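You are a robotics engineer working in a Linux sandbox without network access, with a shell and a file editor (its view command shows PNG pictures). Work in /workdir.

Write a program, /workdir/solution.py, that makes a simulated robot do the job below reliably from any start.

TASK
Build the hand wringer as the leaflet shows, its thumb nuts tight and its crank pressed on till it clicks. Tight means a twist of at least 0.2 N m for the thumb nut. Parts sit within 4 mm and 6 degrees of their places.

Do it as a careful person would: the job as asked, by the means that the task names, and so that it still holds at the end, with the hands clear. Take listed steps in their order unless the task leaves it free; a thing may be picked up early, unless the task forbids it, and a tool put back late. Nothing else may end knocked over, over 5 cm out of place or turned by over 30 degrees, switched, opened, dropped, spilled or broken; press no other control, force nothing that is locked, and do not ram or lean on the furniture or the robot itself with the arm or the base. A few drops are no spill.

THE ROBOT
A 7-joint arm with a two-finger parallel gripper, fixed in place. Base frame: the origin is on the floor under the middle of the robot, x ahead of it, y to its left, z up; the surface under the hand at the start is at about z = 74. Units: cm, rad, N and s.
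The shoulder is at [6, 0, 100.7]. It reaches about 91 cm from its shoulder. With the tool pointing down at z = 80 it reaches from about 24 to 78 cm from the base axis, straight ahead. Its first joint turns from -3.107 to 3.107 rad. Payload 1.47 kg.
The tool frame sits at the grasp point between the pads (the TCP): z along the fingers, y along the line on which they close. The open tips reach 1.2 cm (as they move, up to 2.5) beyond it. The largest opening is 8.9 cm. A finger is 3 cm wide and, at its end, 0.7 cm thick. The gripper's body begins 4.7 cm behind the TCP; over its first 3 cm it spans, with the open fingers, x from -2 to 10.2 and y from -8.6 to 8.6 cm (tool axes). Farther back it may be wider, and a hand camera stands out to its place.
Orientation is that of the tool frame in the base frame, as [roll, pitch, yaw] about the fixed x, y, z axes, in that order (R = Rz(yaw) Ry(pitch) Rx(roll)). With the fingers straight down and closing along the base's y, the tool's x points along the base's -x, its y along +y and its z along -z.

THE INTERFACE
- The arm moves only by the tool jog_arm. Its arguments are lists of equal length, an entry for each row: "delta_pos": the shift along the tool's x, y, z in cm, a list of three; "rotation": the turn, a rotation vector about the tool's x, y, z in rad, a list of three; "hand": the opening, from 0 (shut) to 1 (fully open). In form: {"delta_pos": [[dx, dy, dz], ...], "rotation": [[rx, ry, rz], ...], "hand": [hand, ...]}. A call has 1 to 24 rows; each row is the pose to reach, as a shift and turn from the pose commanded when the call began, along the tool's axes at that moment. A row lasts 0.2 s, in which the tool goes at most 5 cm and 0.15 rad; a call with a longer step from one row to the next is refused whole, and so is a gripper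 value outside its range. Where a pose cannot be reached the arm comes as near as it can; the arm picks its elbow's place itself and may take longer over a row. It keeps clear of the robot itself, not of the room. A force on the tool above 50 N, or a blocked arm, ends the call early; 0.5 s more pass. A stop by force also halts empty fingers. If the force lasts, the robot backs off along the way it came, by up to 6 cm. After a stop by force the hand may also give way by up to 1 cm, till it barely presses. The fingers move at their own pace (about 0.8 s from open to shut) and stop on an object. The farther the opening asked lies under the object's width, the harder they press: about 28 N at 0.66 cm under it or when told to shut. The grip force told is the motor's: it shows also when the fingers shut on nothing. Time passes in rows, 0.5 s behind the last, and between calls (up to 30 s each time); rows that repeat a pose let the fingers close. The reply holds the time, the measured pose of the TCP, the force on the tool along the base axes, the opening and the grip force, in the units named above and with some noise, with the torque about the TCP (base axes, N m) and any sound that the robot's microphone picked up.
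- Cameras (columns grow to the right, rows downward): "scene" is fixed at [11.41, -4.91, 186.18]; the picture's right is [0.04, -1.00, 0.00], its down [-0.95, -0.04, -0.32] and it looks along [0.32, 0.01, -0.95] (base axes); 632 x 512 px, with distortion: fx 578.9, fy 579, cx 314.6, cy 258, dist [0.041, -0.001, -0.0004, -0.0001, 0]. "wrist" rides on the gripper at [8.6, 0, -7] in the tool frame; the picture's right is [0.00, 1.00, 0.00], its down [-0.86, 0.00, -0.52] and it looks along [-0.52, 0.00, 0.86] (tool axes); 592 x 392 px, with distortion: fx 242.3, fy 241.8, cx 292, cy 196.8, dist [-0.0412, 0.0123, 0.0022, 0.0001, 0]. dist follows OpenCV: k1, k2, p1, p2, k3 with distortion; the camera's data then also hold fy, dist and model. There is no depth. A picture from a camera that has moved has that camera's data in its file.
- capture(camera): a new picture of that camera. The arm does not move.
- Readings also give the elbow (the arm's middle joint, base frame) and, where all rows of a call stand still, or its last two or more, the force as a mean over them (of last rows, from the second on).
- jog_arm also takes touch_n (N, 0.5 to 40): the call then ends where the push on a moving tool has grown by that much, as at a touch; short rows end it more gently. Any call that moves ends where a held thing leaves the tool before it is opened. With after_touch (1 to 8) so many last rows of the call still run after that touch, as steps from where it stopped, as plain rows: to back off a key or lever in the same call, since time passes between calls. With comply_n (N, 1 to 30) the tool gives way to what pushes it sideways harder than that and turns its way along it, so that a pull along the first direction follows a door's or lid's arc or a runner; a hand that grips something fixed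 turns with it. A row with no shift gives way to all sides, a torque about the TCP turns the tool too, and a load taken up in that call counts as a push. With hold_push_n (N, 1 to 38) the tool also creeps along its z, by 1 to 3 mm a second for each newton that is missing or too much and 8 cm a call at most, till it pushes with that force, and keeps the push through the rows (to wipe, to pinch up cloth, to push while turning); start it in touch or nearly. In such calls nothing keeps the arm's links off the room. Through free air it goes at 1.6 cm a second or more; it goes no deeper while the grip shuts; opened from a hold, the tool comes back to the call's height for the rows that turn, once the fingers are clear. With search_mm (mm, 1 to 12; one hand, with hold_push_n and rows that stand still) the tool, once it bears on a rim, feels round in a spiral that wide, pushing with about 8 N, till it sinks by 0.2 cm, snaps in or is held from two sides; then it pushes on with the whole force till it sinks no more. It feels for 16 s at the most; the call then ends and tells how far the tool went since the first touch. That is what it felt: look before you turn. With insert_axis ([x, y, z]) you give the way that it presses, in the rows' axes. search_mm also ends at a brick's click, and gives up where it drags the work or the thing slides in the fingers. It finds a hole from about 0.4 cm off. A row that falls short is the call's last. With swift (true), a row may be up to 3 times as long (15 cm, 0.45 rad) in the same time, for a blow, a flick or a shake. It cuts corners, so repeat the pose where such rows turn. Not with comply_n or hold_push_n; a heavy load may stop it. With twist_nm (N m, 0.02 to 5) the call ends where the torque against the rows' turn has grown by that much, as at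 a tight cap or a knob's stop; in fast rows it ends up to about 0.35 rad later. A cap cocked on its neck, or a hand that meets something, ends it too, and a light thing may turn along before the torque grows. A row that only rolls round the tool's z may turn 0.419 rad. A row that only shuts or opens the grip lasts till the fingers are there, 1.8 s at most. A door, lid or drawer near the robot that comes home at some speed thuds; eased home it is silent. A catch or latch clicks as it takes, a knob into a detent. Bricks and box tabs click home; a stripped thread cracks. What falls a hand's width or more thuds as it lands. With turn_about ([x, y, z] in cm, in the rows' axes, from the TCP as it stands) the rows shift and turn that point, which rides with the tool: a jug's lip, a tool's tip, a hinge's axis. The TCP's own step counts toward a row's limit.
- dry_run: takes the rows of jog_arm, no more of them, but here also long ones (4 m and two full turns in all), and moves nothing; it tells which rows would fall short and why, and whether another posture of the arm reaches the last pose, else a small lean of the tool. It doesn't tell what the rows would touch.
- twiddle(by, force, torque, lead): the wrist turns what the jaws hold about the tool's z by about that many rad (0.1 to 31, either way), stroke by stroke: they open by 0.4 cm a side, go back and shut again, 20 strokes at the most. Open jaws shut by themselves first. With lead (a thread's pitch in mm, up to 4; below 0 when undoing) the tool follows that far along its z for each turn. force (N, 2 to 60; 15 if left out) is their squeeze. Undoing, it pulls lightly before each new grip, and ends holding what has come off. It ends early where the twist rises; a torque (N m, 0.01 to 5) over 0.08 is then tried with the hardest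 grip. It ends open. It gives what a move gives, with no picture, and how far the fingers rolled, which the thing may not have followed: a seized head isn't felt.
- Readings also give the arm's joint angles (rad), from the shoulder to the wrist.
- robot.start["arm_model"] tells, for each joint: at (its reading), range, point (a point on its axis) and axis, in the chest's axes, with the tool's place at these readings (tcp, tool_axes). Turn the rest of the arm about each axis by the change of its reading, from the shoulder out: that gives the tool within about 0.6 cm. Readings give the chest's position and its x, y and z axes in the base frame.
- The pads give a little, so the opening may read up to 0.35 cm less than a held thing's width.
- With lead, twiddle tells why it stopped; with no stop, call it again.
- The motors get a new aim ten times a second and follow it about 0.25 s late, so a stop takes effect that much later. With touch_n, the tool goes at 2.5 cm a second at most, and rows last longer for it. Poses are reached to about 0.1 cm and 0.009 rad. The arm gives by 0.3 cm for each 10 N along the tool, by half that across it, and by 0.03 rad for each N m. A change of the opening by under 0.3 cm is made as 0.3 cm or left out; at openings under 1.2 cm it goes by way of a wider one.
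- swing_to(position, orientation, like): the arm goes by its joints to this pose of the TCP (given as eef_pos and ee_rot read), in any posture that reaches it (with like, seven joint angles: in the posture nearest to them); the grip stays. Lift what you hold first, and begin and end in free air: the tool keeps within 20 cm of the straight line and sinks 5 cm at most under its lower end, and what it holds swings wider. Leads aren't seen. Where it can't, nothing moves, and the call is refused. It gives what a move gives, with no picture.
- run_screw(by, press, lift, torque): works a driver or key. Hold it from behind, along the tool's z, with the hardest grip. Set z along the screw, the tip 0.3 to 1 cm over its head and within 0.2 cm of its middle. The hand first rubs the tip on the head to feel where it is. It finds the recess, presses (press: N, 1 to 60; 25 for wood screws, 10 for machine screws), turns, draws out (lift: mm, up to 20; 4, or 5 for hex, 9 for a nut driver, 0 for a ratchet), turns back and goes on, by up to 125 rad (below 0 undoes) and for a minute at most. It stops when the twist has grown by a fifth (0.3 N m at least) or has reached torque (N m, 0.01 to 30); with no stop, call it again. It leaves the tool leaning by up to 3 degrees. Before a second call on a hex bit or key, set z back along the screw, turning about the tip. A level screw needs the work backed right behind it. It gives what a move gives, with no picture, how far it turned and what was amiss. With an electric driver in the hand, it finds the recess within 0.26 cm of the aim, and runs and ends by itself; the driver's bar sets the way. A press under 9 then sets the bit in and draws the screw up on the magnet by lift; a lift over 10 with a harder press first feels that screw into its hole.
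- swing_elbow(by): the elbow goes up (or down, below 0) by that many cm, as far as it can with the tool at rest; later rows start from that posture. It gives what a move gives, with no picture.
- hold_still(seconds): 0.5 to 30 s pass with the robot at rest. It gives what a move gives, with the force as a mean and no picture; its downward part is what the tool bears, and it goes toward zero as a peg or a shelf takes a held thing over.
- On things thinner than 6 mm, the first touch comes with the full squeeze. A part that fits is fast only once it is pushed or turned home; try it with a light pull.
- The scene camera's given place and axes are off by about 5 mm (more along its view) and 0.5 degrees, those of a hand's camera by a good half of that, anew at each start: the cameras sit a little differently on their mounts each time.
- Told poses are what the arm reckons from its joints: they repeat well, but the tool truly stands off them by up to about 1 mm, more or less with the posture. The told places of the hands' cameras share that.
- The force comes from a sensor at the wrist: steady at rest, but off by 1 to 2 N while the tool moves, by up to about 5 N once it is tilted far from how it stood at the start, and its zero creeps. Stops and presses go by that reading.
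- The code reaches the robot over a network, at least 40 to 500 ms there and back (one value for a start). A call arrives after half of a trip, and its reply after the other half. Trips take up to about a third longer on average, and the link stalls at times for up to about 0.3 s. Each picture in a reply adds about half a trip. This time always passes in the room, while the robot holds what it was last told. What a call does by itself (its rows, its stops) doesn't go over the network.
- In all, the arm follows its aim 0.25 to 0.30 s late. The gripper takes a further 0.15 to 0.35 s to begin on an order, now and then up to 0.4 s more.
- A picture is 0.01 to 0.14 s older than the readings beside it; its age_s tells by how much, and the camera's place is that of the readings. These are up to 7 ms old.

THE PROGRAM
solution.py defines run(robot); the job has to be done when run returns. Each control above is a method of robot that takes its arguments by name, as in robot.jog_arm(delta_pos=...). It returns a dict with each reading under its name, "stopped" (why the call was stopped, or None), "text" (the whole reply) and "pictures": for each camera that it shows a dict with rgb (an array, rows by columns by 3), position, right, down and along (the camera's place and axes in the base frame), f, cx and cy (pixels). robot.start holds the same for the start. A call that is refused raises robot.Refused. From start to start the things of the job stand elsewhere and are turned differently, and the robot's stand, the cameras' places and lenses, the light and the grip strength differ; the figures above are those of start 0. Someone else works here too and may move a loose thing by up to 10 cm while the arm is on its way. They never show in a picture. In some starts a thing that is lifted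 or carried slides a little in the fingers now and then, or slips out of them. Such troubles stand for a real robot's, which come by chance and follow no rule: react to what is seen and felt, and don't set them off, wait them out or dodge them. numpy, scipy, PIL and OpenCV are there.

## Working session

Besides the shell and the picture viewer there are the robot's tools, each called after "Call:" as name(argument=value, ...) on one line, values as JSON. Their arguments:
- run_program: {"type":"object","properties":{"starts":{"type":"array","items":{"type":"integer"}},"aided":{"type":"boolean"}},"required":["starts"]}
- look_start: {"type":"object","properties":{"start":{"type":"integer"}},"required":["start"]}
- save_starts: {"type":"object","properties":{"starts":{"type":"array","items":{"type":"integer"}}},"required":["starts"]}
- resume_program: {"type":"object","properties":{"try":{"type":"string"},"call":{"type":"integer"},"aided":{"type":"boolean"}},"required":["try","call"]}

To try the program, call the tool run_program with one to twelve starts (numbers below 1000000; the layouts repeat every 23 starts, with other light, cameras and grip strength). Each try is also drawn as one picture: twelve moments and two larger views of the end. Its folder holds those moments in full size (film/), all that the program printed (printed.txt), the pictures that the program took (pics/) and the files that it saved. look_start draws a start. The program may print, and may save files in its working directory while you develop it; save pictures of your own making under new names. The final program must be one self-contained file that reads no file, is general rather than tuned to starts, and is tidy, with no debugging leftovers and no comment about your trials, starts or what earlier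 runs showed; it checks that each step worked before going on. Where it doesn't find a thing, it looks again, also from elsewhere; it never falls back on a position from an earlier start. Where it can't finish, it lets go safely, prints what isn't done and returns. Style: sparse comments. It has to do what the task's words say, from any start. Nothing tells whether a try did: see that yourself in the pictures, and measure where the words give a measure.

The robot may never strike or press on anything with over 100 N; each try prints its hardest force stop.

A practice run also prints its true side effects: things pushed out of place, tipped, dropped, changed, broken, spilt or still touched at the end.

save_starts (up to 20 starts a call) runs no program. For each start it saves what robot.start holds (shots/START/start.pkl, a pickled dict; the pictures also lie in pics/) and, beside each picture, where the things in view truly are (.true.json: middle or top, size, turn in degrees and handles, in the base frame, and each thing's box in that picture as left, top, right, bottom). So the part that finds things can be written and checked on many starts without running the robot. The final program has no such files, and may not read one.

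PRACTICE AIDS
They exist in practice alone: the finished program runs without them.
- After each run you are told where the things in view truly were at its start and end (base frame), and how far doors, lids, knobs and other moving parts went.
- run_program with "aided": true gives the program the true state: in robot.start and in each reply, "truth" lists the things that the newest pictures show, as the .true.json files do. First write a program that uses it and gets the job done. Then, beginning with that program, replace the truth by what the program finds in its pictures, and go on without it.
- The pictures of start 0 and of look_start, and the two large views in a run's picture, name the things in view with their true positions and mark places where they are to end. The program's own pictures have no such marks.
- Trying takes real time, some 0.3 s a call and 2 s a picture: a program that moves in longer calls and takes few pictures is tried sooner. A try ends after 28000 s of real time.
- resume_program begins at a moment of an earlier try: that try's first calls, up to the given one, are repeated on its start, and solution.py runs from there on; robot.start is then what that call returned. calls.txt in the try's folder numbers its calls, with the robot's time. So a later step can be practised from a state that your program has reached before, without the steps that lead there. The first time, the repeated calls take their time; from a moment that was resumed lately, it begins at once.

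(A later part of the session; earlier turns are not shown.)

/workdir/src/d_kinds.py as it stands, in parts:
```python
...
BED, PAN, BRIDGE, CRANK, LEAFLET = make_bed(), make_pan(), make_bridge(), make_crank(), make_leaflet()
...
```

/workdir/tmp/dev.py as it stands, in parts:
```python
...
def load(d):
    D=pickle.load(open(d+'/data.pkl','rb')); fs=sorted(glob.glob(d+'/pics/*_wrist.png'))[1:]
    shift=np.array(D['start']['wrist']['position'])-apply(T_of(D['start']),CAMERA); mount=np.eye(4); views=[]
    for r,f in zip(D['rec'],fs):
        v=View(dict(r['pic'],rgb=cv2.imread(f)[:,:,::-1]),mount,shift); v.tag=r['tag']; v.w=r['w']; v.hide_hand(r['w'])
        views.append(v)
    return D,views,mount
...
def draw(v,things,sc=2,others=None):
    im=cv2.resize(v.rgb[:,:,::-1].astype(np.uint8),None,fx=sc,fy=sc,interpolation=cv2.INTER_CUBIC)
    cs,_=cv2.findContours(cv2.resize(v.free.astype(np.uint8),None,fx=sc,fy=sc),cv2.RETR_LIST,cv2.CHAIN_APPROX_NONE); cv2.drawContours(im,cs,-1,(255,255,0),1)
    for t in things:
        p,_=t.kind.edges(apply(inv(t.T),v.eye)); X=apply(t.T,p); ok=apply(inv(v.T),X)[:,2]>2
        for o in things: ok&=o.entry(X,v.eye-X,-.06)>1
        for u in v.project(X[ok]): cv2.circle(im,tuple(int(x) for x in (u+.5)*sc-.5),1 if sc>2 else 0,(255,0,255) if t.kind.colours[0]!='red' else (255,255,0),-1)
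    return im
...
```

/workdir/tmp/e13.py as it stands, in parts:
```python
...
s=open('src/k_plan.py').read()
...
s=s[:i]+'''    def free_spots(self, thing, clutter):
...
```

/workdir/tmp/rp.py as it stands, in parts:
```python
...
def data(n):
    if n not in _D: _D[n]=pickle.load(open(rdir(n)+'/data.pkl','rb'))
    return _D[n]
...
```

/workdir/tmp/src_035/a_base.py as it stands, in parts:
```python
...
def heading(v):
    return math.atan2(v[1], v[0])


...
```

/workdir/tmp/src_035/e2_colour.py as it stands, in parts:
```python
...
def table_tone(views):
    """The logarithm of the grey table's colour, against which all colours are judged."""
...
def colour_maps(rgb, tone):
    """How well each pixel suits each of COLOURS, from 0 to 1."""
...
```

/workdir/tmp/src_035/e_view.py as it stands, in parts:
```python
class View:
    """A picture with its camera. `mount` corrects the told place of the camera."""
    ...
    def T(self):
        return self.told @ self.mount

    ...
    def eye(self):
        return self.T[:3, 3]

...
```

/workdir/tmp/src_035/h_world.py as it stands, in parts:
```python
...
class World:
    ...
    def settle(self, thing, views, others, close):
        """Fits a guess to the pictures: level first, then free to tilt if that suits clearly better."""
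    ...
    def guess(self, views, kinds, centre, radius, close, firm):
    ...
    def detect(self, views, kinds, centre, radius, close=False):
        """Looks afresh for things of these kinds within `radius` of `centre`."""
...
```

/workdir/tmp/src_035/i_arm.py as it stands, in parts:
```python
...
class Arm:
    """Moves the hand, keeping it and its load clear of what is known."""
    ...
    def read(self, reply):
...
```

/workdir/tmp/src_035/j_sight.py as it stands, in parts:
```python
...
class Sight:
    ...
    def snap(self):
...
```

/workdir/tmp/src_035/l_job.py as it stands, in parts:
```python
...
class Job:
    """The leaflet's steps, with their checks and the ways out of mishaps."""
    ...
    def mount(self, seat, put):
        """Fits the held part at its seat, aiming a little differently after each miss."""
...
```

```bash
cd /workdir && cat src/e_view.py src/e2_colour.py src/g_find.py src/h_world.py
```

```text
class View:
    """A picture with its camera. `mount` corrects the told place of the camera."""

    def __init__(self, picture, mount, shift):
        self.rgb = np.asarray(picture["rgb"], np.float32)
        u, _, vt = np.linalg.svd(np.array([picture["right"], picture["down"], picture["along"]], float).T)
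        self.told = pose(np.asarray(picture["position"], float) - shift, u @ vt)
        self.tool = self.told @ inv(LENS)
        self.K = np.array([[picture["f"], 0, picture["cx"] - 0.5],
                           [0, picture.get("fy", picture["f"]), picture["cy"] - 0.5], [0, 0, 1.0]])
        self.dist = np.array(picture.get("dist", np.zeros(5)), float)
        self.mount = mount
        self.height, self.width = self.rgb.shape[:2]
        self.free = np.ones((self.height, self.width), bool)
        self.colours = None

    @property
    def T(self):
        return self.told @ self.mount

    @property
    def eye(self):
        return self.T[:3, 3]

    def hide_hand(self, opening):
        balls = hand_balls(round(opening, 1))
        balls = balls[(balls[:, 0] < 1.6) & (balls[:, 2] > -6.5) & (np.abs(balls[:, 1]) > opening / 2 - 0.1)]
        Q = apply(inv(LENS @ self.mount), balls[:, :3])
        ahead = Q[:, 2] > 1.5
        Q, radii = Q[ahead], balls[ahead, 3]
        mask = np.ones(self.free.shape, np.uint8)
        for centre, radius in zip(self.pixels(Q), (radii + 0.15) * self.K[0, 0] / Q[:, 2] + 1):
            cv2.circle(mask, tuple(np.rint(centre).astype(int).tolist()), int(radius), 0, -1)
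        self.free = cv2.morphologyEx(mask, cv2.MORPH_OPEN, np.ones((9, 9), np.uint8)) > 0
        self.free[int(0.9 * self.height):] = False

    def pixels(self, Q):
        z = np.maximum(Q[..., 2], 1e-3)
        x, y = np.clip(Q[..., 0] / z, -2, 2), np.clip(Q[..., 1] / z, -2, 2)
        k1, k2, p1, p2, k3 = self.dist
        r2 = x * x + y * y
        f = 1 + r2 * (k1 + r2 * (k2 + r2 * k3))
        u = x * f + 2 * p1 * x * y + p2 * (r2 + 2 * x * x)
        v = y * f + p1 * (r2 + 2 * y * y) + 2 * p2 * x * y
        return np.stack([u * self.K[0, 0] + self.K[0, 2], v * self.K[1, 1] + self.K[1, 2]], -1)

    def project(self, X):
        return self.pixels(apply(inv(self.T), X))

    def rays(self, uv):
        xy = cv2.undistortPoints(np.asarray(uv, float).reshape(-1, 1, 2), self.K, self.dist).reshape(-1, 2)
        return np.c_[xy, np.ones(len(xy))] @ self.T[:3, :3].T

    def on_level(self, uv, z):
        d, eye = self.rays(uv), self.T[:3, 3]
        return eye + d * ((z - eye[2]) / np.minimum(d[:, 2:], -1e-3))

    def inside(self, uv, border=4):
        ok = ((uv[..., 0] >= border) & (uv[..., 0] < self.width - border)
              & (uv[..., 1] >= border) & (uv[..., 1] < self.height - border))
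        return ok & self.at(self.free, uv)

    def grid(self, step, lo=(0, 0), hi=(1e4, 1e4)):
        """The free pixels of a window, at every `step`."""
        lo, hi = np.maximum(lo, 0), np.minimum(hi, (self.width, self.height))
        uv = np.stack(np.meshgrid(*(np.arange(a, b, step) for a, b in zip(lo, hi))), -1).reshape(-1, 2)
        return uv[self.inside(uv)]

    def at(self, image, uv):
        return image[np.clip(np.rint(uv[..., 1]), 0, self.height - 1).astype(int),
                     np.clip(np.rint(uv[..., 0]), 0, self.width - 1).astype(int)]

    def crossings(self, uv, normal, reach):
        """Strength and exact offset of the edges met along each normal, at every half pixel within `reach`."""
        n = int(2 * reach) + 4
        s = np.arange(-n, n + 1) * 0.5
        along = normal[:, ::-1] * [1, -1]
        profile = 0
        for t in (-1.0, 0.0, 1.0):
            m = ((uv + t * along)[:, None] + s[:, None] * normal[:, None]).astype(np.float32)
            profile = profile + cv2.remap(self.rgb, m, None, cv2.INTER_CUBIC, borderMode=cv2.BORDER_REPLICATE) / 3
        a, b = profile[:, 3:], profile[:, :-3]
        g = np.linalg.norm(a - b, axis=2) / np.sqrt((a + b).mean(2).clip(0) / 200 + 0.15)
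        left, mid, right = g[:, :-2], g[:, 1:-1], g[:, 2:]
        fine = np.clip(0.25 * (right - left) / np.maximum(2 * mid - left - right, 1e-3), -0.25, 0.25)
        return mid * ((mid >= left) & (mid > right)), (s[3:] + s[:-3])[1:-1] / 2 + fine


COLOURS = ("green", "red", "brown", "brass", "tan", "wood", "black", "pale")


def table_tone(views):
    """The logarithm of the grey table's colour, against which all colours are judged."""
    samples = []
    for view in views:
        uv = view.grid(5)
        out = np.linalg.norm(view.on_level(uv, TABLE)[:, :2], axis=1)
        samples.append(view.at(view.rgb, uv[(out > 38) & (out < 65)]))
    light = np.log(np.vstack(samples) + 4)
    light = light[light[:, 1] > np.percentile(light[:, 1], 60) - 0.6]
    hue, mode = -np.diff(light, axis=1), np.array([-0.03, 0.0])
    for spread in (0.15, 0.1, 0.05, 0.03, 0.03):
        weight = np.exp(-((hue - mode) ** 2).sum(1) / (2 * spread ** 2))
        mode = weight @ hue / weight.sum()
    return np.median(light[weight > 0.5], axis=0)


def colour_maps(rgb, tone):
    """How well each pixel suits each of COLOURS, from 0 to 1."""
    def ramp(x, lo, hi):
        return np.clip((x - lo) / (hi - lo), 0, 1)

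    light = np.log(cv2.GaussianBlur(rgb, (0, 0), 0.6) + 4) - tone.astype(np.float32)
    a, b, v = light[..., 0] - light[..., 1], light[..., 1] - light[..., 2], light.mean(2)
    glare = ramp(v, 0.25, 0.4) * ramp(a, 0.12, 0.06)
    brass = ramp(b - a, 0.27, 0.4) * ramp(a, 0.0, 0.12)
    green = ramp(0.5 * b - a, 0.02, 0.1) * ramp(b, 0.0, 0.05) * (1 - brass) * (1 - glare)
    red = np.maximum(ramp(a - 2 * b, 0.05, 0.2), ramp(a, 0.55, 0.7)) * ramp(a, 0.12, 0.25)
    brown = ramp(a - 0.6 * b, 0.09, 0.15) * (1 - 0.8 * red) * ramp(v, -0.1, -0.3) * ramp(a, 0.15, 0.25)
    tan = ramp(b - a, 0.1, 0.15) * ramp(b - a, 0.38, 0.28) * ramp(a, 0.04, 0.1)
    wood = ramp(a + b, 0.2, 0.3) * ramp(np.abs(b - a - 0.05), 0.16, 0.1) * ramp(v, -1.4, -0.9)
    black = ramp(v, -0.55, -1.0) * ramp(np.abs(a) + np.abs(b), 0.6, 0.4) * (1 - 0.7 * green) * (1 - brown)
    pale = ramp(np.abs(a) + np.abs(b), 0.32, 0.22) * ramp(v, -1.1, -0.7) * (1 - green)
    return np.dstack([green, red, brown, np.maximum(brass, 0.7 * glare), tan, wood, black, pale])


def tint(maps, kind):
    return np.minimum(sum(maps[..., COLOURS.index(c)].astype(np.float32) for c in kind.colours), 1)


@functools.lru_cache(maxsize=None)
def postures(kind):
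    """Each way of lying, with the span of yaws to try and its edges and face as seen from above."""
    found = []
    for rest in kind.rests + [ry(0.47)] * (kind is NUT):
        upright = kind.axis is not None and abs(rest[2, kind.axis]) > 0.9
        alike = upright or any(np.allclose(rest @ twin, rz(math.pi) @ rest) for twin in kind.twins)
        for R in [rest] if alike else [rest, rz(math.pi) @ rest]:
            model = Thing(kind, kind.resting(R, (0, 0), 0))
            points, tangents = kind.edges(apply(inv(model.T), 1000 * UP))
            X, tangents = apply(model.T, points), tangents @ R.T
            top = np.isinf(model.entry(X + 0.5 * UP, np.tile(UP, (len(X), 1)), 0.03)) | (kind is LEAFLET)
            top = np.flatnonzero(top & (np.abs(tangents[:, 2]) < 0.9))
            top = top[np.linspace(0, len(top) - 1, min(len(top), 48)).astype(int)]
            lo, hi = X[top].min(0), X[top].max(0)
            face = lo + (hi - lo) * np.random.default_rng(0).random((200, 3))
            face[:, 2] = 50
            face[:, 2] -= model.entry(face, np.tile(-UP, (200, 1)), -0.1)
            found.append((R, 0.0 if upright else math.pi, X[top], np.arctan2(tangents[top, 1], tangents[top, 0]),
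                          face[np.isfinite(face[:, 2])][:20]))
    return found


class Scan:
    """Pictures laid onto level planes over a patch of the table, to search by edges and colour."""

    def __init__(self, views, lo, hi, cell):
        self.views, self.lo, self.cell, self.layers = views, np.asarray(lo, float), cell, {}
        self.xy = np.dstack(np.meshgrid(np.arange(lo[0], hi[0], cell), np.arange(lo[1], hi[1], cell)))
        self.soft = [cv2.GaussianBlur(np.sqrt(v.rgb), (0, 0), 0.45 * cell * v.K[0, 0] / (v.eye[2] - TABLE))
                     for v in views]

    def layer(self, index):
        """Edge directions (as doubled angles) and colours at one height."""
        if index not in self.layers:
            X = np.dstack([self.xy, np.full(self.xy.shape[:2], TABLE + index * 0.3)])
            edges, colours, total = 0, 0, 1e-6
            for view, soft in zip(self.views, self.soft):
                Q = apply(inv(view.T), X).astype(np.float32)
                uv = view.pixels(Q).astype(np.float32)
                weight = view.inside(uv) * (np.maximum(Q[..., 2], 0) / (Q * Q).sum(2) * 20) ** 2
                image = cv2.remap(soft, uv, None, cv2.INTER_LINEAR)
                gx, gy = (cv2.Scharr(image, cv2.CV_32F, *d, scale=1 / 16) for d in ((1, 0), (0, 1)))
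                doubled = (gx * gx - gy * gy).sum(2) + 2j * (gx * gy).sum(2)
                edges = edges + weight * doubled / (np.abs(doubled) + 2.0)
                colours = colours + weight[..., None] * view.at(view.colours, uv)
                total = total + weight
            self.layers[index] = (ndimage.gaussian_filter((edges / total).astype(np.complex64), 0.7).ravel(),
                                  (colours / total[..., None]).astype(np.float16).reshape(-1, len(COLOURS)))
        return self.layers[index]

    def gather(self, cells, X, yaw, value):
        shifts = np.rint(X @ rz(yaw).T[:, :2] / self.cell).astype(int) @ [1, self.xy.shape[1]]
        heights = np.rint((X[:, 2] - TABLE) / 0.3).astype(int)
        return sum(value(h, heights == h, cells[:, None] + shifts[heights == h]) for h in np.unique(heights)) / len(X)

    def guesses(self, kind, level, allowed, most):
        """The likeliest poses of a kind lying at `level` in the allowed cells, with their merits."""
        found = []
        if kind is SPRING:
            dark = (tint(self.layer(0)[1], kind) > 0.4) | ~self.layer(0)[1].any(1)
            allowed = allowed & ~ndimage.grey_opening(dark.reshape(allowed.shape), int(3.5 / self.cell))
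        paint = functools.lru_cache(maxsize=None)(lambda h: tint(self.layer(h)[1], kind))
        for R, span, X, angles, face in postures(kind):
            X, face = X + level * UP, face + level * UP
            broad = ndimage.uniform_filter(paint(round((np.median(face[:, 2]) - TABLE) / 0.3)).reshape(allowed.shape),
                                           max(3, int(0.5 * kind.radius / self.cell)))
            cells = np.flatnonzero(allowed & (broad > 0.2))
            best, best_yaw = np.zeros(len(cells)), np.zeros(len(cells))
            for yaw in np.arange(0, span + 1e-6, min(0.2, 2 * self.cell / np.linalg.norm(X[:, :2], axis=1).max())):
                colour = self.gather(cells, face, yaw, lambda h, _, at: paint(h).take(at, mode="clip").sum(1))
                some = np.flatnonzero(colour > 0.3)
                spin = -np.exp(-2j * (angles + yaw)).astype(np.complex64)
                edge = self.gather(cells[some], X, yaw,
                                   lambda h, i, at: (self.layer(h)[0].take(at, mode="clip") @ spin[i]).real)
                merit = edge * np.sqrt(colour[some])
                better = merit > best[some]
                best[some[better]], best_yaw[some[better]] = merit[better], yaw
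            spots = self.xy.reshape(-1, 2)[cells]
            for _ in range(most):
                if len(cells) and best.max() > 0.06:
                    i = best.argmax()
                    found.append((best[i], kind.resting(rz(best_yaw[i]) @ R, spots[i], level)))
                    best[np.linalg.norm(spots - spots[i], axis=1) < 0.5 * kind.radius] = 0
        return found


def tip(opening):
    """How far the fingertips reach beyond the TCP."""
    return math.sqrt(5.47 ** 2 - (opening / 2 - 0.9) ** 2) - 2.96


@functools.lru_cache(maxsize=None)
def hand_balls(opening):
    """The gripper as balls [x, y, z, radius] in the tool's axes."""
    w, t, balls = opening / 2, tip(opening), []

    def grid(xs, ys, zs, radius):
        balls.extend((x, side * y, z, radius) for x in xs for y in ys for z in zs for side in (-1, 1))

    def link(a, b, radius):
        for f in (0.25, 0.5, 0.75, 1.0):
            grid((-0.6, 0.6), [a[0] + f * (b[0] - a[0])], [a[1] + f * (b[1] - a[1])], radius)

    grid(np.linspace(-1.5, 1.5, 7), (w, w + 0.7), [t], 0.0)
    grid(np.linspace(-1.15, 1.15, 5), [w + 0.35], t - np.linspace(0.35, 3.55, 6), 0.35)
    grid((-0.35, 0.35), [w + 1.0], t - np.linspace(1.35, 3.9, 4), 0.5)
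    knuckle, bulge = (w + 1.0, t - 4.5), (min(w + 4.2, 7.8), t - 7.2)
    grid((-0.65, 0.65), [knuckle[0]], [knuckle[1]], 0.65)
    link(knuckle, (2.0, -7.4), 0.7)
    link(knuckle, bulge, 0.8)
    link(bulge, (3.5, -9.0), 0.8)
    grid((-1.2, -0.05, 1.1, 2.2), np.linspace(0.5, 4.3, 5), [-5.5], 0.8)
    grid((-0.9, 0.5, 1.9), np.linspace(0.7, 4.0, 3), [-7.0], 1.1)
    grid((-1.7, 1.7), (1.0, 3.1), (-10.0, -12.5, -15.0), 2.1)
    grid([-4.1], [0.9], (-9.4, -10.6), 1.3)
    for x, z in ((-2.8, -6.6), (-3.9, -7.6), (-5.0, -8.6)):
        grid([x], (0.55, 1.6), [z], 0.7)
    grid([9.3], [0.6], [-7.9], 1.9)
    link((0.5, -12.0), (0.5, -22.0), 4.2)
    balls.extend((x, 0.0, z, 1.5) for x, z in ((5.0, -11.5), (7.3, -10.0)))
    return np.array(balls)


class World:
    """What stands on the table, as last seen."""

    def __init__(self):
        self.things, self.dropped = [], False

    def of(self, kind):
        return [t for t in self.things if t.kind is kind]

    def loose(self):
        return [t for t in self.things if t.kind in PARTS and t.seat is None]

    def fitted(self, kind):
        return [t for t in self.of(kind) if t.seat is not None]

    def levels(self, kind, xy):
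        """The heights at which a kind may lie, each with the cells where it may."""
        boards = [t for t in self.things if t.kind in BOARDS]
        if kind not in PARTS:
            return [(TABLE, True)]
        slack = min(2.0, 0.4 * kind.radius)
        on_bed = [(TABLE + BED_TOP, bed.beyond(xy) < 0) for bed in self.of(BED) if self.dropped]
        if len(boards) < len(BOARDS):
            return [(TABLE, True), (TABLE + BOARD, True)] + on_bed
        out = np.min([b.beyond(xy) for b in boards], axis=0)
        return [(TABLE, out > -slack), (TABLE + BOARD, out < slack)] + on_bed

    @staticmethod
    def propped(thing, others):
        """Whether a tilted thing stands on something and leans on something."""
        X = apply(thing.T, thing.kind.skin)
        low = X[:, 2].min()
        X = X[X[:, 2] > low + 0.35]
        return low > TABLE - 0.25 and any(o.distance(X).min() < 0.2 for o in others)

    def settle(self, thing, views, others, close):
        """Fits a guess to the pictures: level first, then free to tilt if that suits clearly better."""
        kind, (x, y, _, _, _, spin) = thing.kind, np.eye(6)
        upright = kind.axis is not None and abs(thing.T[2, kind.axis]) > 0.9
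        for half, n in [(1.6, 13), (0.5, 9)] if kind.radius > 8 else [(0.45, 9)]:
            spans = [(x, half, n), (y, half, n)] + [(spin, min(0.25, half / kind.radius), n)] * (not upright)
            leap(thing, views, others, lattice(*spans), 5 + 8 * half + 6 * close, 0.5 + half)
        refine(thing, views, others, firmness(1.0, 1e-4 if kind is BED else 0.002, 0.05, 0.2), (2, 1.5, 1.5))
        if not judge(thing, views, others):
            return False
        if close and kind in PARTS and thing.score > 0.15 and not (kind is SPRING and upright):
            free = Thing(kind, thing.T)
            refine(free, views, others, firmness(1.0, 0.3, 0.5, 0.2), (7, 6, 5, 4, 3, 3, 2, 2, 1.5))
            if self.propped(free, others) and judge(free, views, others) and free.score > thing.score + 0.05:
                thing.T, thing.score, thing.evidence = free.T, free.score, free.evidence
        return True

    def try_leaning(self, thing, views):
        """Tips a thing each way, and keeps the lean that suits the pictures much better."""
        kind, R, others = thing.kind, thing.T[:3, :3], [t for t in self.things if t is not thing]
        low = apply(thing.T, kind.hull)[:, 2].min()
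        levels = [level for level in (TABLE, TABLE + BOARD, TABLE + BED_TOP) if low - 1.5 < level < low + 0.5]
        axes, best = [axis for axis in R.T if abs(axis[2]) < 0.5], thing
        judge(thing, views, others)
        for axis, angle, level in itertools.product(axes, (0.12, -0.12, 0.28, -0.28), levels):
            guess = Thing(kind, kind.resting(turn(axis * angle) @ R, thing.middle, level))
            refine(guess, views, others, firmness(1.0, 0.3, 0.5, 0.2), (7, 5, 4, 3, 2, 1.5))
            if judge(guess, views, others) and guess.score > max(best.score, thing.score + 0.12):
                best = guess
        thing.T, thing.score = best.T, best.score

    def guess(self, views, kinds, centre, radius, close, firm):
        reach = radius + max(k.radius for k in kinds)
        eyes = np.array([v.eye for v in views])
        span = 150 if kinds == [LEAFLET] else eyes[:, 2].max() - TABLE + 5
        lo = np.maximum(centre - reach, eyes.min(0) - span)[:2]
        hi = np.minimum(centre + reach, eyes.max(0) + span)[:2]
        scans = functools.lru_cache(maxsize=None)(lambda cell: Scan(views, lo, hi, cell))
        for kind in kinds:
            scan = scans(0.5 if kind.radius > 8 else 0.2 if close else 0.25)
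            area = np.linalg.norm(scan.xy - centre[:2], axis=2) < radius
            area &= np.linalg.norm(scan.xy, axis=2) > (55 if kind is LEAFLET else 20)
            guesses = [g for level, cells in self.levels(kind, scan.xy)
                       for g in scan.guesses(kind, level, area & cells, kind.count + 2)]
            guesses = (Thing(kind, T) for _, T in sorted(guesses, key=lambda g: -g[0]))
            guesses = (g for g in guesses if not any(g.clashes(t) for t in firm if t.kind not in BOARDS))
            yield from itertools.islice(guesses, 4 + (3 if close else 5) * kind.count)

    def detect(self, views, kinds, centre, radius, close=False):
        """Looks afresh for things of these kinds within `radius` of `centre`."""
        def fit(thing):
            return self.settle(thing, views, firm + [o for o in old if not o.clashes(thing)], close)

        old = [t for t in self.things if t.kind in kinds and t.seat is None
               and np.linalg.norm((t.middle - centre)[:2]) < radius]
        firm = [t for t in self.things if t not in old]
        again = [Thing(t.kind, t.T) for t in old]
        in_view = [fit(t) for t in again]
        found = list(itertools.compress(again, in_view))
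        found += filter(fit, list(self.guess(views, kinds, centre, radius, close, firm)))
        found += filter(fit, [Thing(t.kind, t.T @ t.kind.lookalike) for t in found
                              if t.score > 0.25 and t.kind.lookalike is not None])
        self.things = firm + [t for t, seen in zip(old, in_view) if not seen]
        for thing in sorted(found, key=lambda t: -t.evidence * (1.1 if t.T[2, 2] > 0.9 else 1)):
            spare = len(self.of(thing.kind)) - thing.kind.count
            if close:
                needed = 0.45 if spare >= 0 and not any(thing.clashes(t) for t in old) else 0.3
            else:
                needed = 0.25 if spare < (2 if thing.kind.count > 2 else 0) else 1.0
            if thing.score > needed and not any(thing.clashes(t) for t in self.things
                                                if (t.kind in BOARDS) == (thing.kind in BOARDS)):
                self.things.append(thing)

    def clearance(self, balls, skip=(), enough=5.0):
        X = balls[:, :3]
        best = min(enough, (X[:, 2] - balls[:, 3]).min() - TABLE)
        lo, hi = (X - balls[:, 3:]).min(0), (X + balls[:, 3:]).max(0)
        for thing in self.things:
            kind = thing.kind
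            if thing not in skip and np.maximum(lo - thing.middle, thing.middle - hi).max() < kind.radius + enough:
                local, radii = apply(inv(thing.T), X), balls[:, 3] + kind.berth
                gap = np.maximum(np.abs(local - kind.middle) - np.ptp(kind.hull, axis=0) / 2, 0)
                near = np.linalg.norm(gap, axis=1) - radii < max(best, 0.01)
                if near.any():
                    best = min(best, (kind.distance(local[near]) - radii[near]).min())
        return best

    def headroom(self, balls):
        """The gap over anything that may have been pushed into the way unseen."""
        floor = TABLE + 4
        for bed in self.of(BED):
            floor = np.where(bed.beyond(balls[:, :2]) - balls[:, 3] < 7, TABLE + ROD_TOP - 1, floor)
        return (balls[:, 2] - balls[:, 3] - floor).min()

    def move_bed(self, T):
        bed = self.of(BED)[0]
        bed.T = T
        for thing in self.things:
            if thing.seat is not None:
                thing.T = T @ thing.seat


def placed(T, balls):
    return np.c_[apply(T, balls[:, :3]), balls[:, 3]]


def specks(points):
    return np.c_[points, np.zeros(len(points))]
```

View /workdir/runs/036_start50610/film.png

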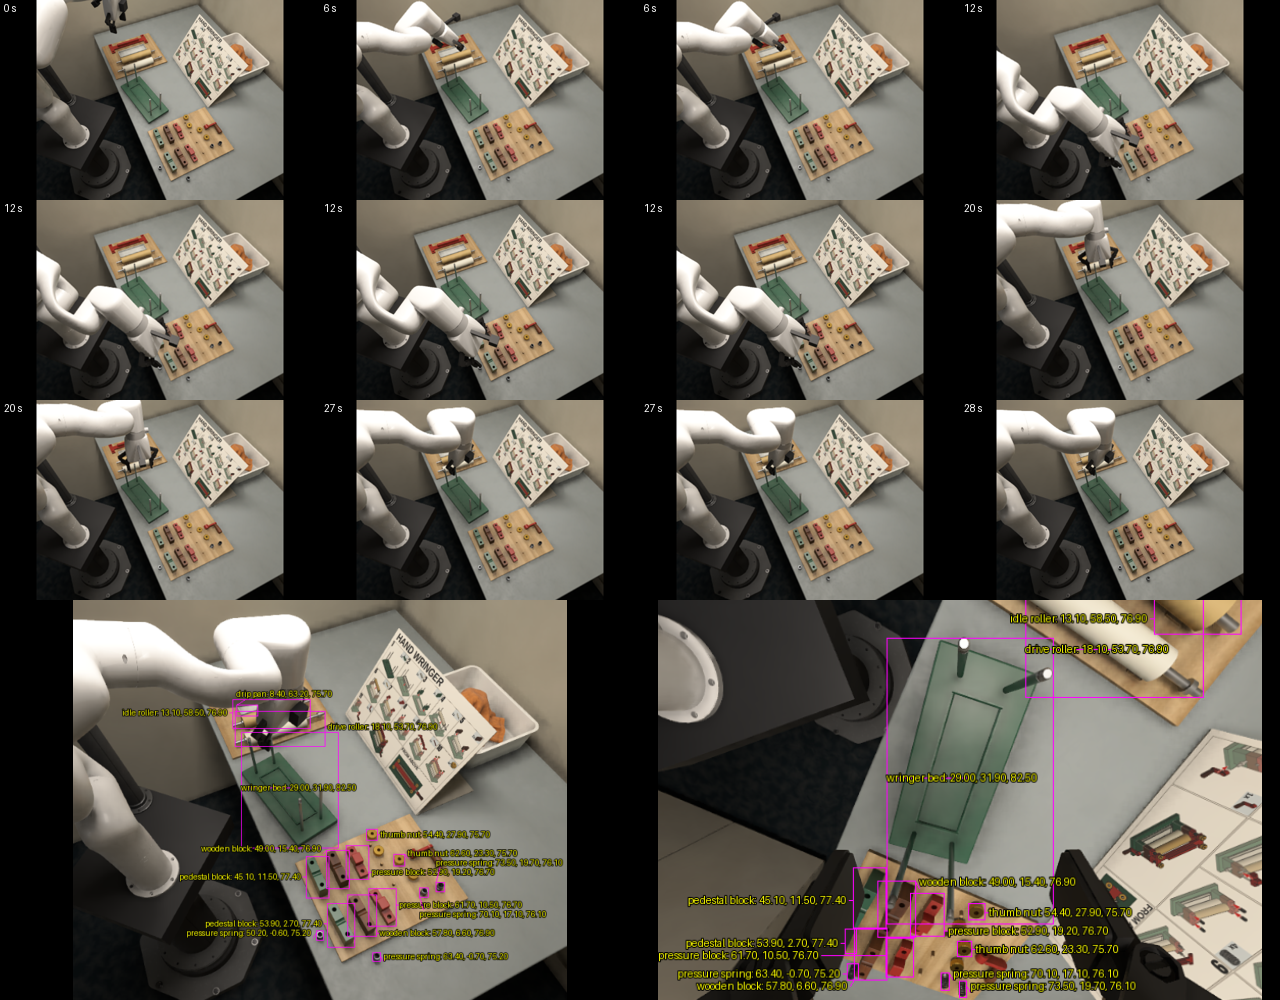

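```bash
cd /workdir && ls runs/036_start50610/pics runs/036_start23004/pics | head -50; cat runs/036_start50610/calls.txt; cat tmp/rp.py; cat src/f_fit.py
```

```text
runs/036_start23004/pics:
000_scene.json
000_scene.png
000_wrist.json
000_wrist.png
004_wrist.json
004_wrist.png
006_wrist.json
006_wrist.png
009_wrist.json
009_wrist.png
011_wrist.json
011_wrist.png
014_wrist.json
014_wrist.png
015_scene.json
015_scene.png
018_wrist.json
018_wrist.png
020_wrist.json
020_wrist.png
023_wrist.json
023_wrist.png
025_wrist.json
025_wrist.png
028_wrist.json
028_wrist.png
030_wrist.json
030_wrist.png
033_wrist.json
033_wrist.png
037_wrist.json
037_wrist.png
042_wrist.json
042_wrist.png
044_wrist.json
044_wrist.png
058_wrist.json
058_wrist.png
062_wrist.json
062_wrist.png
067_wrist.json
067_wrist.png
070_wrist.json
070_wrist.png
072_wrist.json
072_wrist.png
079_wrist.json
079_wrist.png
082_wrist.json
1 1.3 s jog_arm
2 4.3 s swing_to
3 4.5 s capture
4 6.1 s swing_to
5 6.3 s capture
6 8.0 s swing_to
7 8.2 s capture
8 9.9 s swing_to
9 10.2 s capture
10 11.7 s swing_to
11 12.0 s capture
12 12.4 s capture
13 19.8 s swing_to
14 20.0 s capture
15 23.4 s swing_to
16 23.6 s capture
17 27.0 s swing_to
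18 27.3 s capture
exec(open('/workdir/tmp/dev.py').read())
class Fake:
    class Refused(Exception): pass
def rdir(n): return os.path.dirname(sorted(glob.glob('/workdir/runs/*_start%d/data.pkl'%n))[-1]) if isinstance(n,int) else '/workdir/runs/'+n
_D={}
def data(n):
    if n not in _D: _D[n]=pickle.load(open(rdir(n)+'/data.pkl','rb'))
    return _D[n]
def pics(n): return sorted(glob.glob(rdir(n)+'/pics/*.png'),key=lambda f:(int(os.path.basename(f).split('_')[0]),f))
def snap_of(n,k): return [s for s in data(n)['snaps'] if s['n']==k][0]
def view_at(n,k,mount=None,tone=None):
    s=snap_of(n,k); e=data(n)['end']
    v=View(dict(s['pic'],rgb=cv2.imread(pics(n)[k+1])[:,:,::-1]),e['mount'].copy() if mount is None else mount,s['shift'])
    v.hide_hand(s['width']); v.colours=colour_maps(v.rgb,e['tone']); return v
def state(n,k):
    s=snap_of(n,k) if k else data(n)['end']; r=Fake(); r.start=dict(data(n)['start']); r.start.update(s['reply'])
    r.start['pictures']={c:json.load(open('%s/pics/000_%s.json'%(rdir(n),c))) for c in ('wrist','scene')}
    job=Job(r); w,a,g=job.world,job.arm,job.sight; w.dropped=s['dropped']
    for name,T,score,seat,held in s['things']:
        t=Thing(KN[name],T); t.score,t.seat=score,seat; w.things.append(t)
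        if held: a.load,a.grasp=t,s['grasp']
    g.mount,g.tone,g.shift=s['mount'].copy(),s['tone'],s['shift']; job.todo=STEPS[len(STEPS)-s['todo']:]
    return job
def show(items,out='/workdir/tmp/o.png',sc=1,cols=2,lines=True):
    ims=[]
    for n,k in items:
        j=state(n,k); im=draw(view_at(n,k),j.world.things if lines else [],sc); cv2.putText(im,'%s #%d'%(n,k),(4,14),0,.5,(0,255,255),1); ims.append(im)
    grid(ims,out,cols)
def grid(ims,out='/workdir/tmp/o.png',cols=2):
    while len(ims)%cols: ims.append(0*ims[0])
    cv2.imwrite(out,np.vstack([np.hstack(ims[i:i+cols]) for i in range(0,len(ims),cols)]))
def big(v,things,t,sc=3,size=(200,130)):
    im=cv2.resize(v.rgb[:,:,::-1].astype(np.uint8),None,fx=sc,fy=sc,interpolation=cv2.INTER_CUBIC)
    for x in ([t] if t else []):
        p,_=x.kind.edges(apply(inv(x.T),v.eye)); X=apply(x.T,p); ok=(apply(inv(v.T),X)[:,2]>2)&v.inside(v.project(X))
        for o in things: ok&=o.entry(X,v.eye-X,-.06)>1
        for u in v.project(X[ok]): cv2.circle(im,tuple(int(c) for c in (u+.5)*sc-.5),1,(255,255,0),-1)
    c=(v.project(t.middle) if t else np.array([296,200]))*sc
    return cv2.getRectSubPix(im,(size[0]*sc,size[1]*sc),tuple(map(float,c)))


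def in_front(view, thing, others):
    """Those of the others that may hide some of the thing."""
    ray = thing.middle - view.eye
    found = []
    for other in others:
        d = other.middle - view.eye
        f = np.clip(d @ ray / (ray @ ray), 0, 1)
        if other is not thing and np.linalg.norm(d - f * ray) < other.kind.radius + thing.kind.radius:
            found.append(other)
    return found


def match(view, thing, others, reach):
    """Pairs the thing's visible edge points with edges in the picture."""
    points, tangents = thing.kind.edges(apply(inv(thing.T), view.eye))
    X, tangents = apply(thing.T, points), tangents @ thing.T[:3, :3].T
    Q = apply(inv(view.T), X)
    keep = np.flatnonzero(view.inside(view.pixels(Q)) & (Q[:, 2] > 2))
    for other in [thing] + in_front(view, thing, others):
        if len(keep):
            keep = keep[other.entry(X[keep], view.eye - X[keep], -0.06 if other is thing else 0.0) > 1]
    if len(keep) < 6:
        return None
    X, Q = X[keep], Q[keep]
    uv = view.pixels(Q)
    normal = unit(view.project(X + 0.05 * tangents[keep]) - uv)[:, ::-1] * [1, -1]
    strengths, offsets = view.crossings(uv, normal, reach)
    best = np.arange(len(uv)), (strengths / (strengths + 25) * np.exp(-(offsets / reach) ** 2)).argmax(1)
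    offset, strength = offsets[best], strengths[best]
    slope = np.c_[normal, -(normal * Q[:, :2]).sum(1) / Q[:, 2]] * (view.K[0, 0] / Q[:, 2:])
    weight = 4 * (strength / (strength + 25)) ** 2 / (1 + (offset / (0.35 * reach)) ** 2) ** 2
    world_slope = slope @ view.T[:3, :3].T
    return Match(np.c_[world_slope, np.cross(X - thing.middle, world_slope)], -np.c_[slope, np.cross(Q, slope)],
                 offset, strength, weight, strengths, uv + offset[:, None] * normal)


Match = collections.namedtuple("Match", "by_thing by_camera offset strength weight profile pixel")


def lattice(*spans):
    """All small motions [shift, turn] on a grid; each span is (direction, half its range, steps)."""
    steps = np.meshgrid(*(np.linspace(-half, half, n) for _, half, n in spans))
    return np.stack(steps, -1).reshape(-1, len(spans)) @ np.array([d for d, _, _ in spans])


def votes(profile, shifts, blur):
    """For each column of pixel shifts, how much edge the points then lie on."""
    support = ndimage.gaussian_filter1d(profile ** 2 / (profile ** 2 + 400), 2 * blur, axis=1, mode="constant")
    support[:, [0, -1]] = 0
    n = support.shape[1]
    return np.take_along_axis(support, (2 * shifts + n / 2).astype(np.int32).clip(0, n - 1), 1).sum(0)


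def leap(thing, views, others, motions, reach, blur=1.0):
    """Moves the thing by that one of the motions which puts most of its edges on edges."""
    tally = np.zeros(len(motions))
    for view in views:
        m = match(view, thing, others, reach)
        if m:
            tally += votes(m.profile, m.by_thing.astype(np.float32) @ motions.T.astype(np.float32), blur)
    if tally.any():
        nudge(thing, motions[tally.argmax()])


def firmness(shift, tilt, height=None, spin=None):
    """How firmly a pose is kept, from the spreads that it may have."""
    return np.diag(1 / np.array([shift, shift, height or shift, tilt, tilt, spin or tilt]) ** 2)


def slackness(tool, sideways, deeper, tilt):
    """How firmly a held part keeps its pose: it can only slide and turn between the pads."""
    axes = np.kron(np.eye(2), tool[:3, :3])
    return axes @ np.diag(1 / np.array([sideways, 0.02, deeper, 0.005, tilt, 0.005]) ** 2) @ axes.T


def anchor(thing, home, firm):
    """Normal equations that draw a thing towards the pose `home`."""
    error = np.r_[apply(home, thing.kind.middle) - thing.middle, rotvec(home[:3, :3] @ thing.T[:3, :3].T)]
    A = firm.copy()
    if thing.kind.axis is not None:
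        A[3:, 3:] += 1e7 * np.outer(thing.T[:3, thing.kind.axis], thing.T[:3, thing.kind.axis])
    return A, firm @ error


def nudge(thing, x):
    middle, R = thing.middle + x[:3], turn(x[3:]) @ thing.T[:3, :3]
    thing.T = pose(middle - R @ thing.kind.middle, R)


def refine(thing, views, others, firm, reaches=(4, 3, 2, 1.5, 1.5)):
    home = thing.T
    for reach in reaches:
        A, b = anchor(thing, home, firm)
        for view in views:
            m = match(view, thing, others, reach)
            if m:
                A += m.by_thing.T @ (m.by_thing * m.weight[:, None])
                b += m.by_thing.T @ (m.weight * m.offset)
        nudge(thing, np.linalg.solve(A, b))


def likeness(view, thing, others):
    """The thing's kind, with the edges that this picture shows on it in place of the drawn ones."""
    uv = view.grid(3)
    uv = uv[np.isfinite(thing.entry(view.eye, view.rays(uv), 0.2))]
    soft = cv2.GaussianBlur(view.rgb, (0, 0), 0.8)
    gx, gy = (cv2.Scharr(soft, cv2.CV_32F, *d) for d in ((1, 0), (0, 1)))
    xx, yy, xy = (view.at(cv2.GaussianBlur(g.sum(2), (0, 0), 2.0), uv) for g in (gx * gx, gy * gy, gx * gy))
    angle, straight = 0.5 * np.arctan2(2 * xy, xx - yy), np.hypot(2 * xy, xx - yy) > 0.7 * (xx + yy)
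    normal = np.c_[np.cos(angle), np.sin(angle)]
    strengths, offsets = view.crossings(uv, normal, 1.5)
    best = np.arange(len(uv)), strengths.argmax(1)
    uv = uv + offsets[best][:, None] * normal
    rays = view.rays(uv)
    depth = thing.entry(view.eye, rays, 0.1)
    keep = np.isfinite(depth) & straight & (strengths[best] > 12)
    for other in in_front(view, thing, others):
        keep &= other.entry(view.eye, rays, 0.25) > depth - 0.6
    kind = copy.copy(thing.kind)
    kind.points = apply(inv(thing.T), view.eye + rays[keep] * depth[keep, None])
    kind.tangents = unit(view.rays(uv + normal[:, ::-1] * [1, -1]) - rays)[keep] @ thing.T[:3, :3]
    kind.cones = []
    return kind


def edges_met(view, thing):
    """In how many small cells of the picture the thing's edges lie on edges."""
    m = match(view, thing, [], 1.5)
    cells = np.zeros((view.width // 3 + 1, view.height // 3 + 1))
    if m:
        np.maximum.at(cells, tuple((m.pixel // 3).astype(int).T), hits(m))
    return cells.sum()


def place_camera(hand_view):
    """A first guess at the camera's place on the hand, from the fingers' outline."""
    for half, reach in ((0.9, 28), (0.2, 7)):
        m = match(hand_view, Thing(FINGERS, hand_view.tool), [], reach)
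        motions = lattice(*((d, half, 21) for d in np.eye(6)[:3]))
        step = motions[votes(m.profile * 0.3, m.by_camera @ motions.T, 0.7 + half).argmax()]
        hand_view.mount[:] = hand_view.mount @ pose(step[:3])


def calibrate(hand_view, things, views, others, reaches):
    """Fits the camera's place on the hand to the fingers' outline, together with the poses of level things."""
    mount, homes, fingers = hand_view.mount, [t.T for t in things], Thing(FINGERS, hand_view.tool)
    for reach in reaches:
        A, b = np.zeros((6 + 6 * len(things),) * 2), np.zeros(6 + 6 * len(things))
        A[:6, :6] = firmness(0.5, 0.004)
        b[:6] = -A[:6, :6] @ np.r_[mount[:3, 3], rotvec(mount[:3, :3])]
        m = match(hand_view, fingers, [], reach)
        A[:6, :6] += m.by_camera.T @ (m.by_camera * m.weight[:, None])
        b[:6] += m.by_camera.T @ (m.weight * m.offset)
        for i, (thing, home) in enumerate(zip(things, homes)):
            own = np.arange(6) + 6 + 6 * i
            both = np.r_[:6, own]
            A[np.ix_(own, own)], b[own] = anchor(thing, home, firmness(1.0, 1e-4, spin=0.1))
            for view in views:
                m = match(view, thing, others, reach)
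                if m:
                    J = np.c_[m.by_camera, m.by_thing]
                    A[np.ix_(both, both)] += 0.2 * J.T @ (J * m.weight[:, None])
                    b[both] += 0.2 * J.T @ (m.weight * m.offset)
        x = np.linalg.solve(A, b).reshape(-1, 6)
        mount[:] = mount @ pose(x[0, :3], turn(x[0, 3:]))
        for thing, step in zip(things, x[1:]):
            nudge(thing, step)


def overlap(view, thing, others):
    """Pixel sums: the thing's colour inside its outline, the outline's area, and its colour in a rim around."""
    Q = apply(inv(view.T) @ thing.T, thing.kind.hull)
    uv = view.pixels(Q[Q[:, 2] > 1])
    if len(uv) == 0:
        return np.zeros(4)
    lo, hi = uv.min(0) - 8, uv.max(0) + 8
    step = max(1.0, math.sqrt(np.prod(np.minimum(hi - lo, 500)) / 1200))
    uv = view.grid(step, lo, hi)
    if len(uv) == 0:
        return np.zeros(4)
    rays = view.rays(uv)
    near, inner = thing.entry(view.eye, rays, 0.4), thing.entry(view.eye, rays)
    depth, body = np.where(np.isfinite(inner), inner, near), np.isfinite(inner)
    rim = np.isfinite(near) & ~body
    for other in in_front(view, thing, others):
        hit = other.entry(view.eye, rays, 0.05)
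        body &= hit > depth - 0.2
        rim &= (hit > depth - 0.2) if set(other.kind.colours).isdisjoint(thing.kind.colours) else np.isinf(hit)
    colour = tint(view.at(view.colours, uv), thing.kind)
    return step ** 2 * np.array([colour[body].sum(), body.sum(), colour[rim].sum(), rim.sum()])


def hits(m):
    """How well each of a match's points lies on an edge, from 0 to 1."""
    return m.strength ** 2 / (m.strength ** 2 + 100) * np.exp(-(m.offset / 0.9) ** 2)


def judge(thing, views, others):
    """Scores how well edges and colours bear the thing out; False if too little of it is in view."""
    met, count, sums = 0.0, 0, np.zeros(4)
    for view in views:
        m = match(view, thing, others, 1.5)
        if m:
            met += hits(m).sum()
            count += len(m.offset)
            sums += overlap(view, thing, others)
    if count < 0.25 * len(thing.kind.points):
        return False
    inside, around = sums[0] / (sums[1] + 1), sums[2] / (sums[3] + 1)
    colour = math.sqrt(inside) * (1 if thing.kind.colours == ["pale"] else 1 - 0.7 * around)
    thing.score, thing.evidence = met / count * colour, (met - 0.2 * count) * thing.kind.step * colour
    if thing.kind.marks:
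        thing.evidence += 1.5 * colour * sum(edges_met(view, Thing(thing.kind.marks, thing.T)) for view in views)
    return True
```

Call:
save_starts(starts=[23004,50610])

```text
shots/23004: start.pkl, pics/000_scene.true.json, pics/000_wrist.true.json
shots/50610: start.pkl, pics/000_scene.true.json, pics/000_wrist.true.json
```

View /workdir/runs/036_start23004/pics/025_wrist.png

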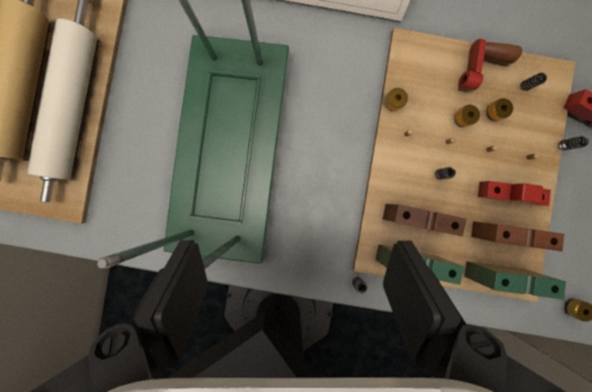

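```bash
cd /workdir && cat > tmp/sv.py <<'EOF'
# replay the survey of a run folder from its pictures: sv.py FOLDER
exec(open('/workdir/tmp/dev.py').read())
import resource
def rss(): return resource.getrusage(resource.RUSAGE_SELF).ru_maxrss//1024
def pic(f): return dict(json.load(open(f[:-3]+'json')),rgb=cv2.imread(f)[:,:,::-1])
def start_of(d):
    n=d.split('start')[1]
    if os.path.exists(d+'/data.pkl'): st=dict(pickle.load(open(d+'/data.pkl','rb'))['start'])
    else: st=pickle.load(open('/workdir/shots/%s/start.pkl'%n,'rb'))
    st['pictures']={c:pic('%s/pics/000_%s.png'%(d,c)) for c in ('wrist','scene')}; st.setdefault('stopped',None); return st
class Replay:
    class Refused(Exception): pass
    def __init__(s,d):
        s.start=start_of(d); key=lambda f:int(os.path.basename(f).split('_')[0])
        s.f={c:sorted(glob.glob('%s/pics/*_%s.png'%(d,c)),key=key)[1:] for c in ('wrist','scene')}
    def capture(s,camera): return {'pictures':{camera:pic(s.f[camera].pop(0))}}
Arm.get_to=lambda s,T:True; Arm.grip=lambda s,o:None
def survey(d):
    job=Job(Replay(d)); job.views=[]; snap=job.sight.snap
    def keep(): job.views.append(snap()); return job.views[-1]
    job.sight.snap=keep; job.sight.survey(); return job
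if __name__=='__main__':
    print('rss',rss()); t=time.time(); job=survey('/workdir/runs/'+sys.argv[1]); print('rss',rss(),'t%.0f'%(time.time()-t),'tone',job.sight.tone,job.sight.mount[:3,3])
    for t in job.world.things: print(t.kind.name,t.middle,'%.2f'%t.score)
EOF
export OMP_NUM_THREADS=1 OPENBLAS_NUM_THREADS=1; (python3 tmp/sv.py 036_start50610 > tmp/a.txt 2>&1 &); python3 tmp/sv.py 036_start23004; sleep 3; head -3 tmp/a.txt; wc -l tmp/a.txt
```

```text
rss 82
rss 552 t20 tone [4.95 4.94 4.89] [-0.21 -0.03 -0.19]
leaflet [ 4.23 58.7  86.96] 0.82
parts board [52.03 24.1  74.74] 0.48
bed [26.69 44.34 82.44] 0.57
bridge [-1.74 78.2  75.3 ] 0.78
drive roller [13.95 61.98 76.93] 0.66
drip pan [ 4.45 71.62 75.66] 0.51
idle roller [ 8.72 67.78 76.  ] 0.54
pressure block [54.35 17.57 76.66] 0.70
wooden block [50.51 13.69 76.92] 0.66
pedestal block [37.85 18.57 77.38] 0.69
pedestal block [46.61  9.77 77.35] 0.59
wooden block [41.7  22.43 76.9 ] 0.65
crank [61.51 33.12 75.89] 0.58
pressure block [70.61 19.33 76.6 ] 0.49
thumb nut [48.5  36.76 75.67] 0.63
thumb nut [55.18 29.58 75.67] 0.63
thumb nut [59.42 27.75 75.68] 0.64
spring [47.99 25.17 75.99] 0.43
spring [64.74 18.48 75.98] 0.54
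spring [65.2  28.2  76.03] 0.52
spring [30.49 19.52 75.12] 0.52
thumb nut [53.46 -1.29 74.76] 0.58
spring [40.77  4.2  75.62] 0.31
rss 82
rss 489 t19 tone [5.02 5.   4.93] [-0.07 -0.18  0.25]
leaflet [54.93 57.9  87.  ] 0.73
25 tmp/a.txt
```

```bash
cd /workdir && cat > tmp/lf.py <<'EOF'
__name__='x'
exec(open('/workdir/tmp/sv.py').read())
d='/workdir/runs/036_start23004'; r=Replay(d)
pictures=[r.start['pictures']['scene'],r.capture('scene')['pictures']['scene']]
scenes=[View(p,np.eye(4),0) for p in pictures]
for v in scenes: v.colours=colour_maps(v.rgb,table_tone(scenes))
job=Job(r); w=job.world
for g in w.guess(scenes,[LEAFLET],job.sight.centre,60,False,[]):
    m=g.middle; ok=w.settle(g,scenes,[],False); print(m,ok,g.middle,'yaw %.0f'%math.degrees(heading(g.T[:3,0])),'s%.2f e%.1f'%(g.score,g.evidence))
w.detect(scenes,[LEAFLET],job.sight.centre,60); print([(t.middle,t.score) for t in w.things], job.sight.centre)
cv2.imwrite('/workdir/tmp/o.png',np.hstack([draw(v,w.things,1) for v in scenes]))
EOF
export OMP_NUM_THREADS=1 OPENBLAS_NUM_THREADS=1; python3 tmp/lf.py
```

```text
[ 3.94 58.88 86.96] True [ 4.23 58.7  86.96] yaw 45 s0.82 e80.1
[36.94 46.38 86.96] True [37.12 46.12 86.95] yaw -135 s0.31 e48.4
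[59.44 22.88 86.96] True [61.31 24.62 86.96] yaw 135 s0.71 e40.3
[27.44 55.88 86.96] True [28.25 55.06 86.97] yaw -135 s0.32 e48.7
[14.44 56.38 86.96] True [13.21 57.73 86.96] yaw -38 s0.26 e42.6
[64.44 46.38 86.96] True [64.27 46.39 86.96] yaw 43 s0.44 e44.5
[(array([ 4.23, 58.7 , 86.96]), np.float64(0.8159689020079695))] [21.66 29.1  74.  ]
```

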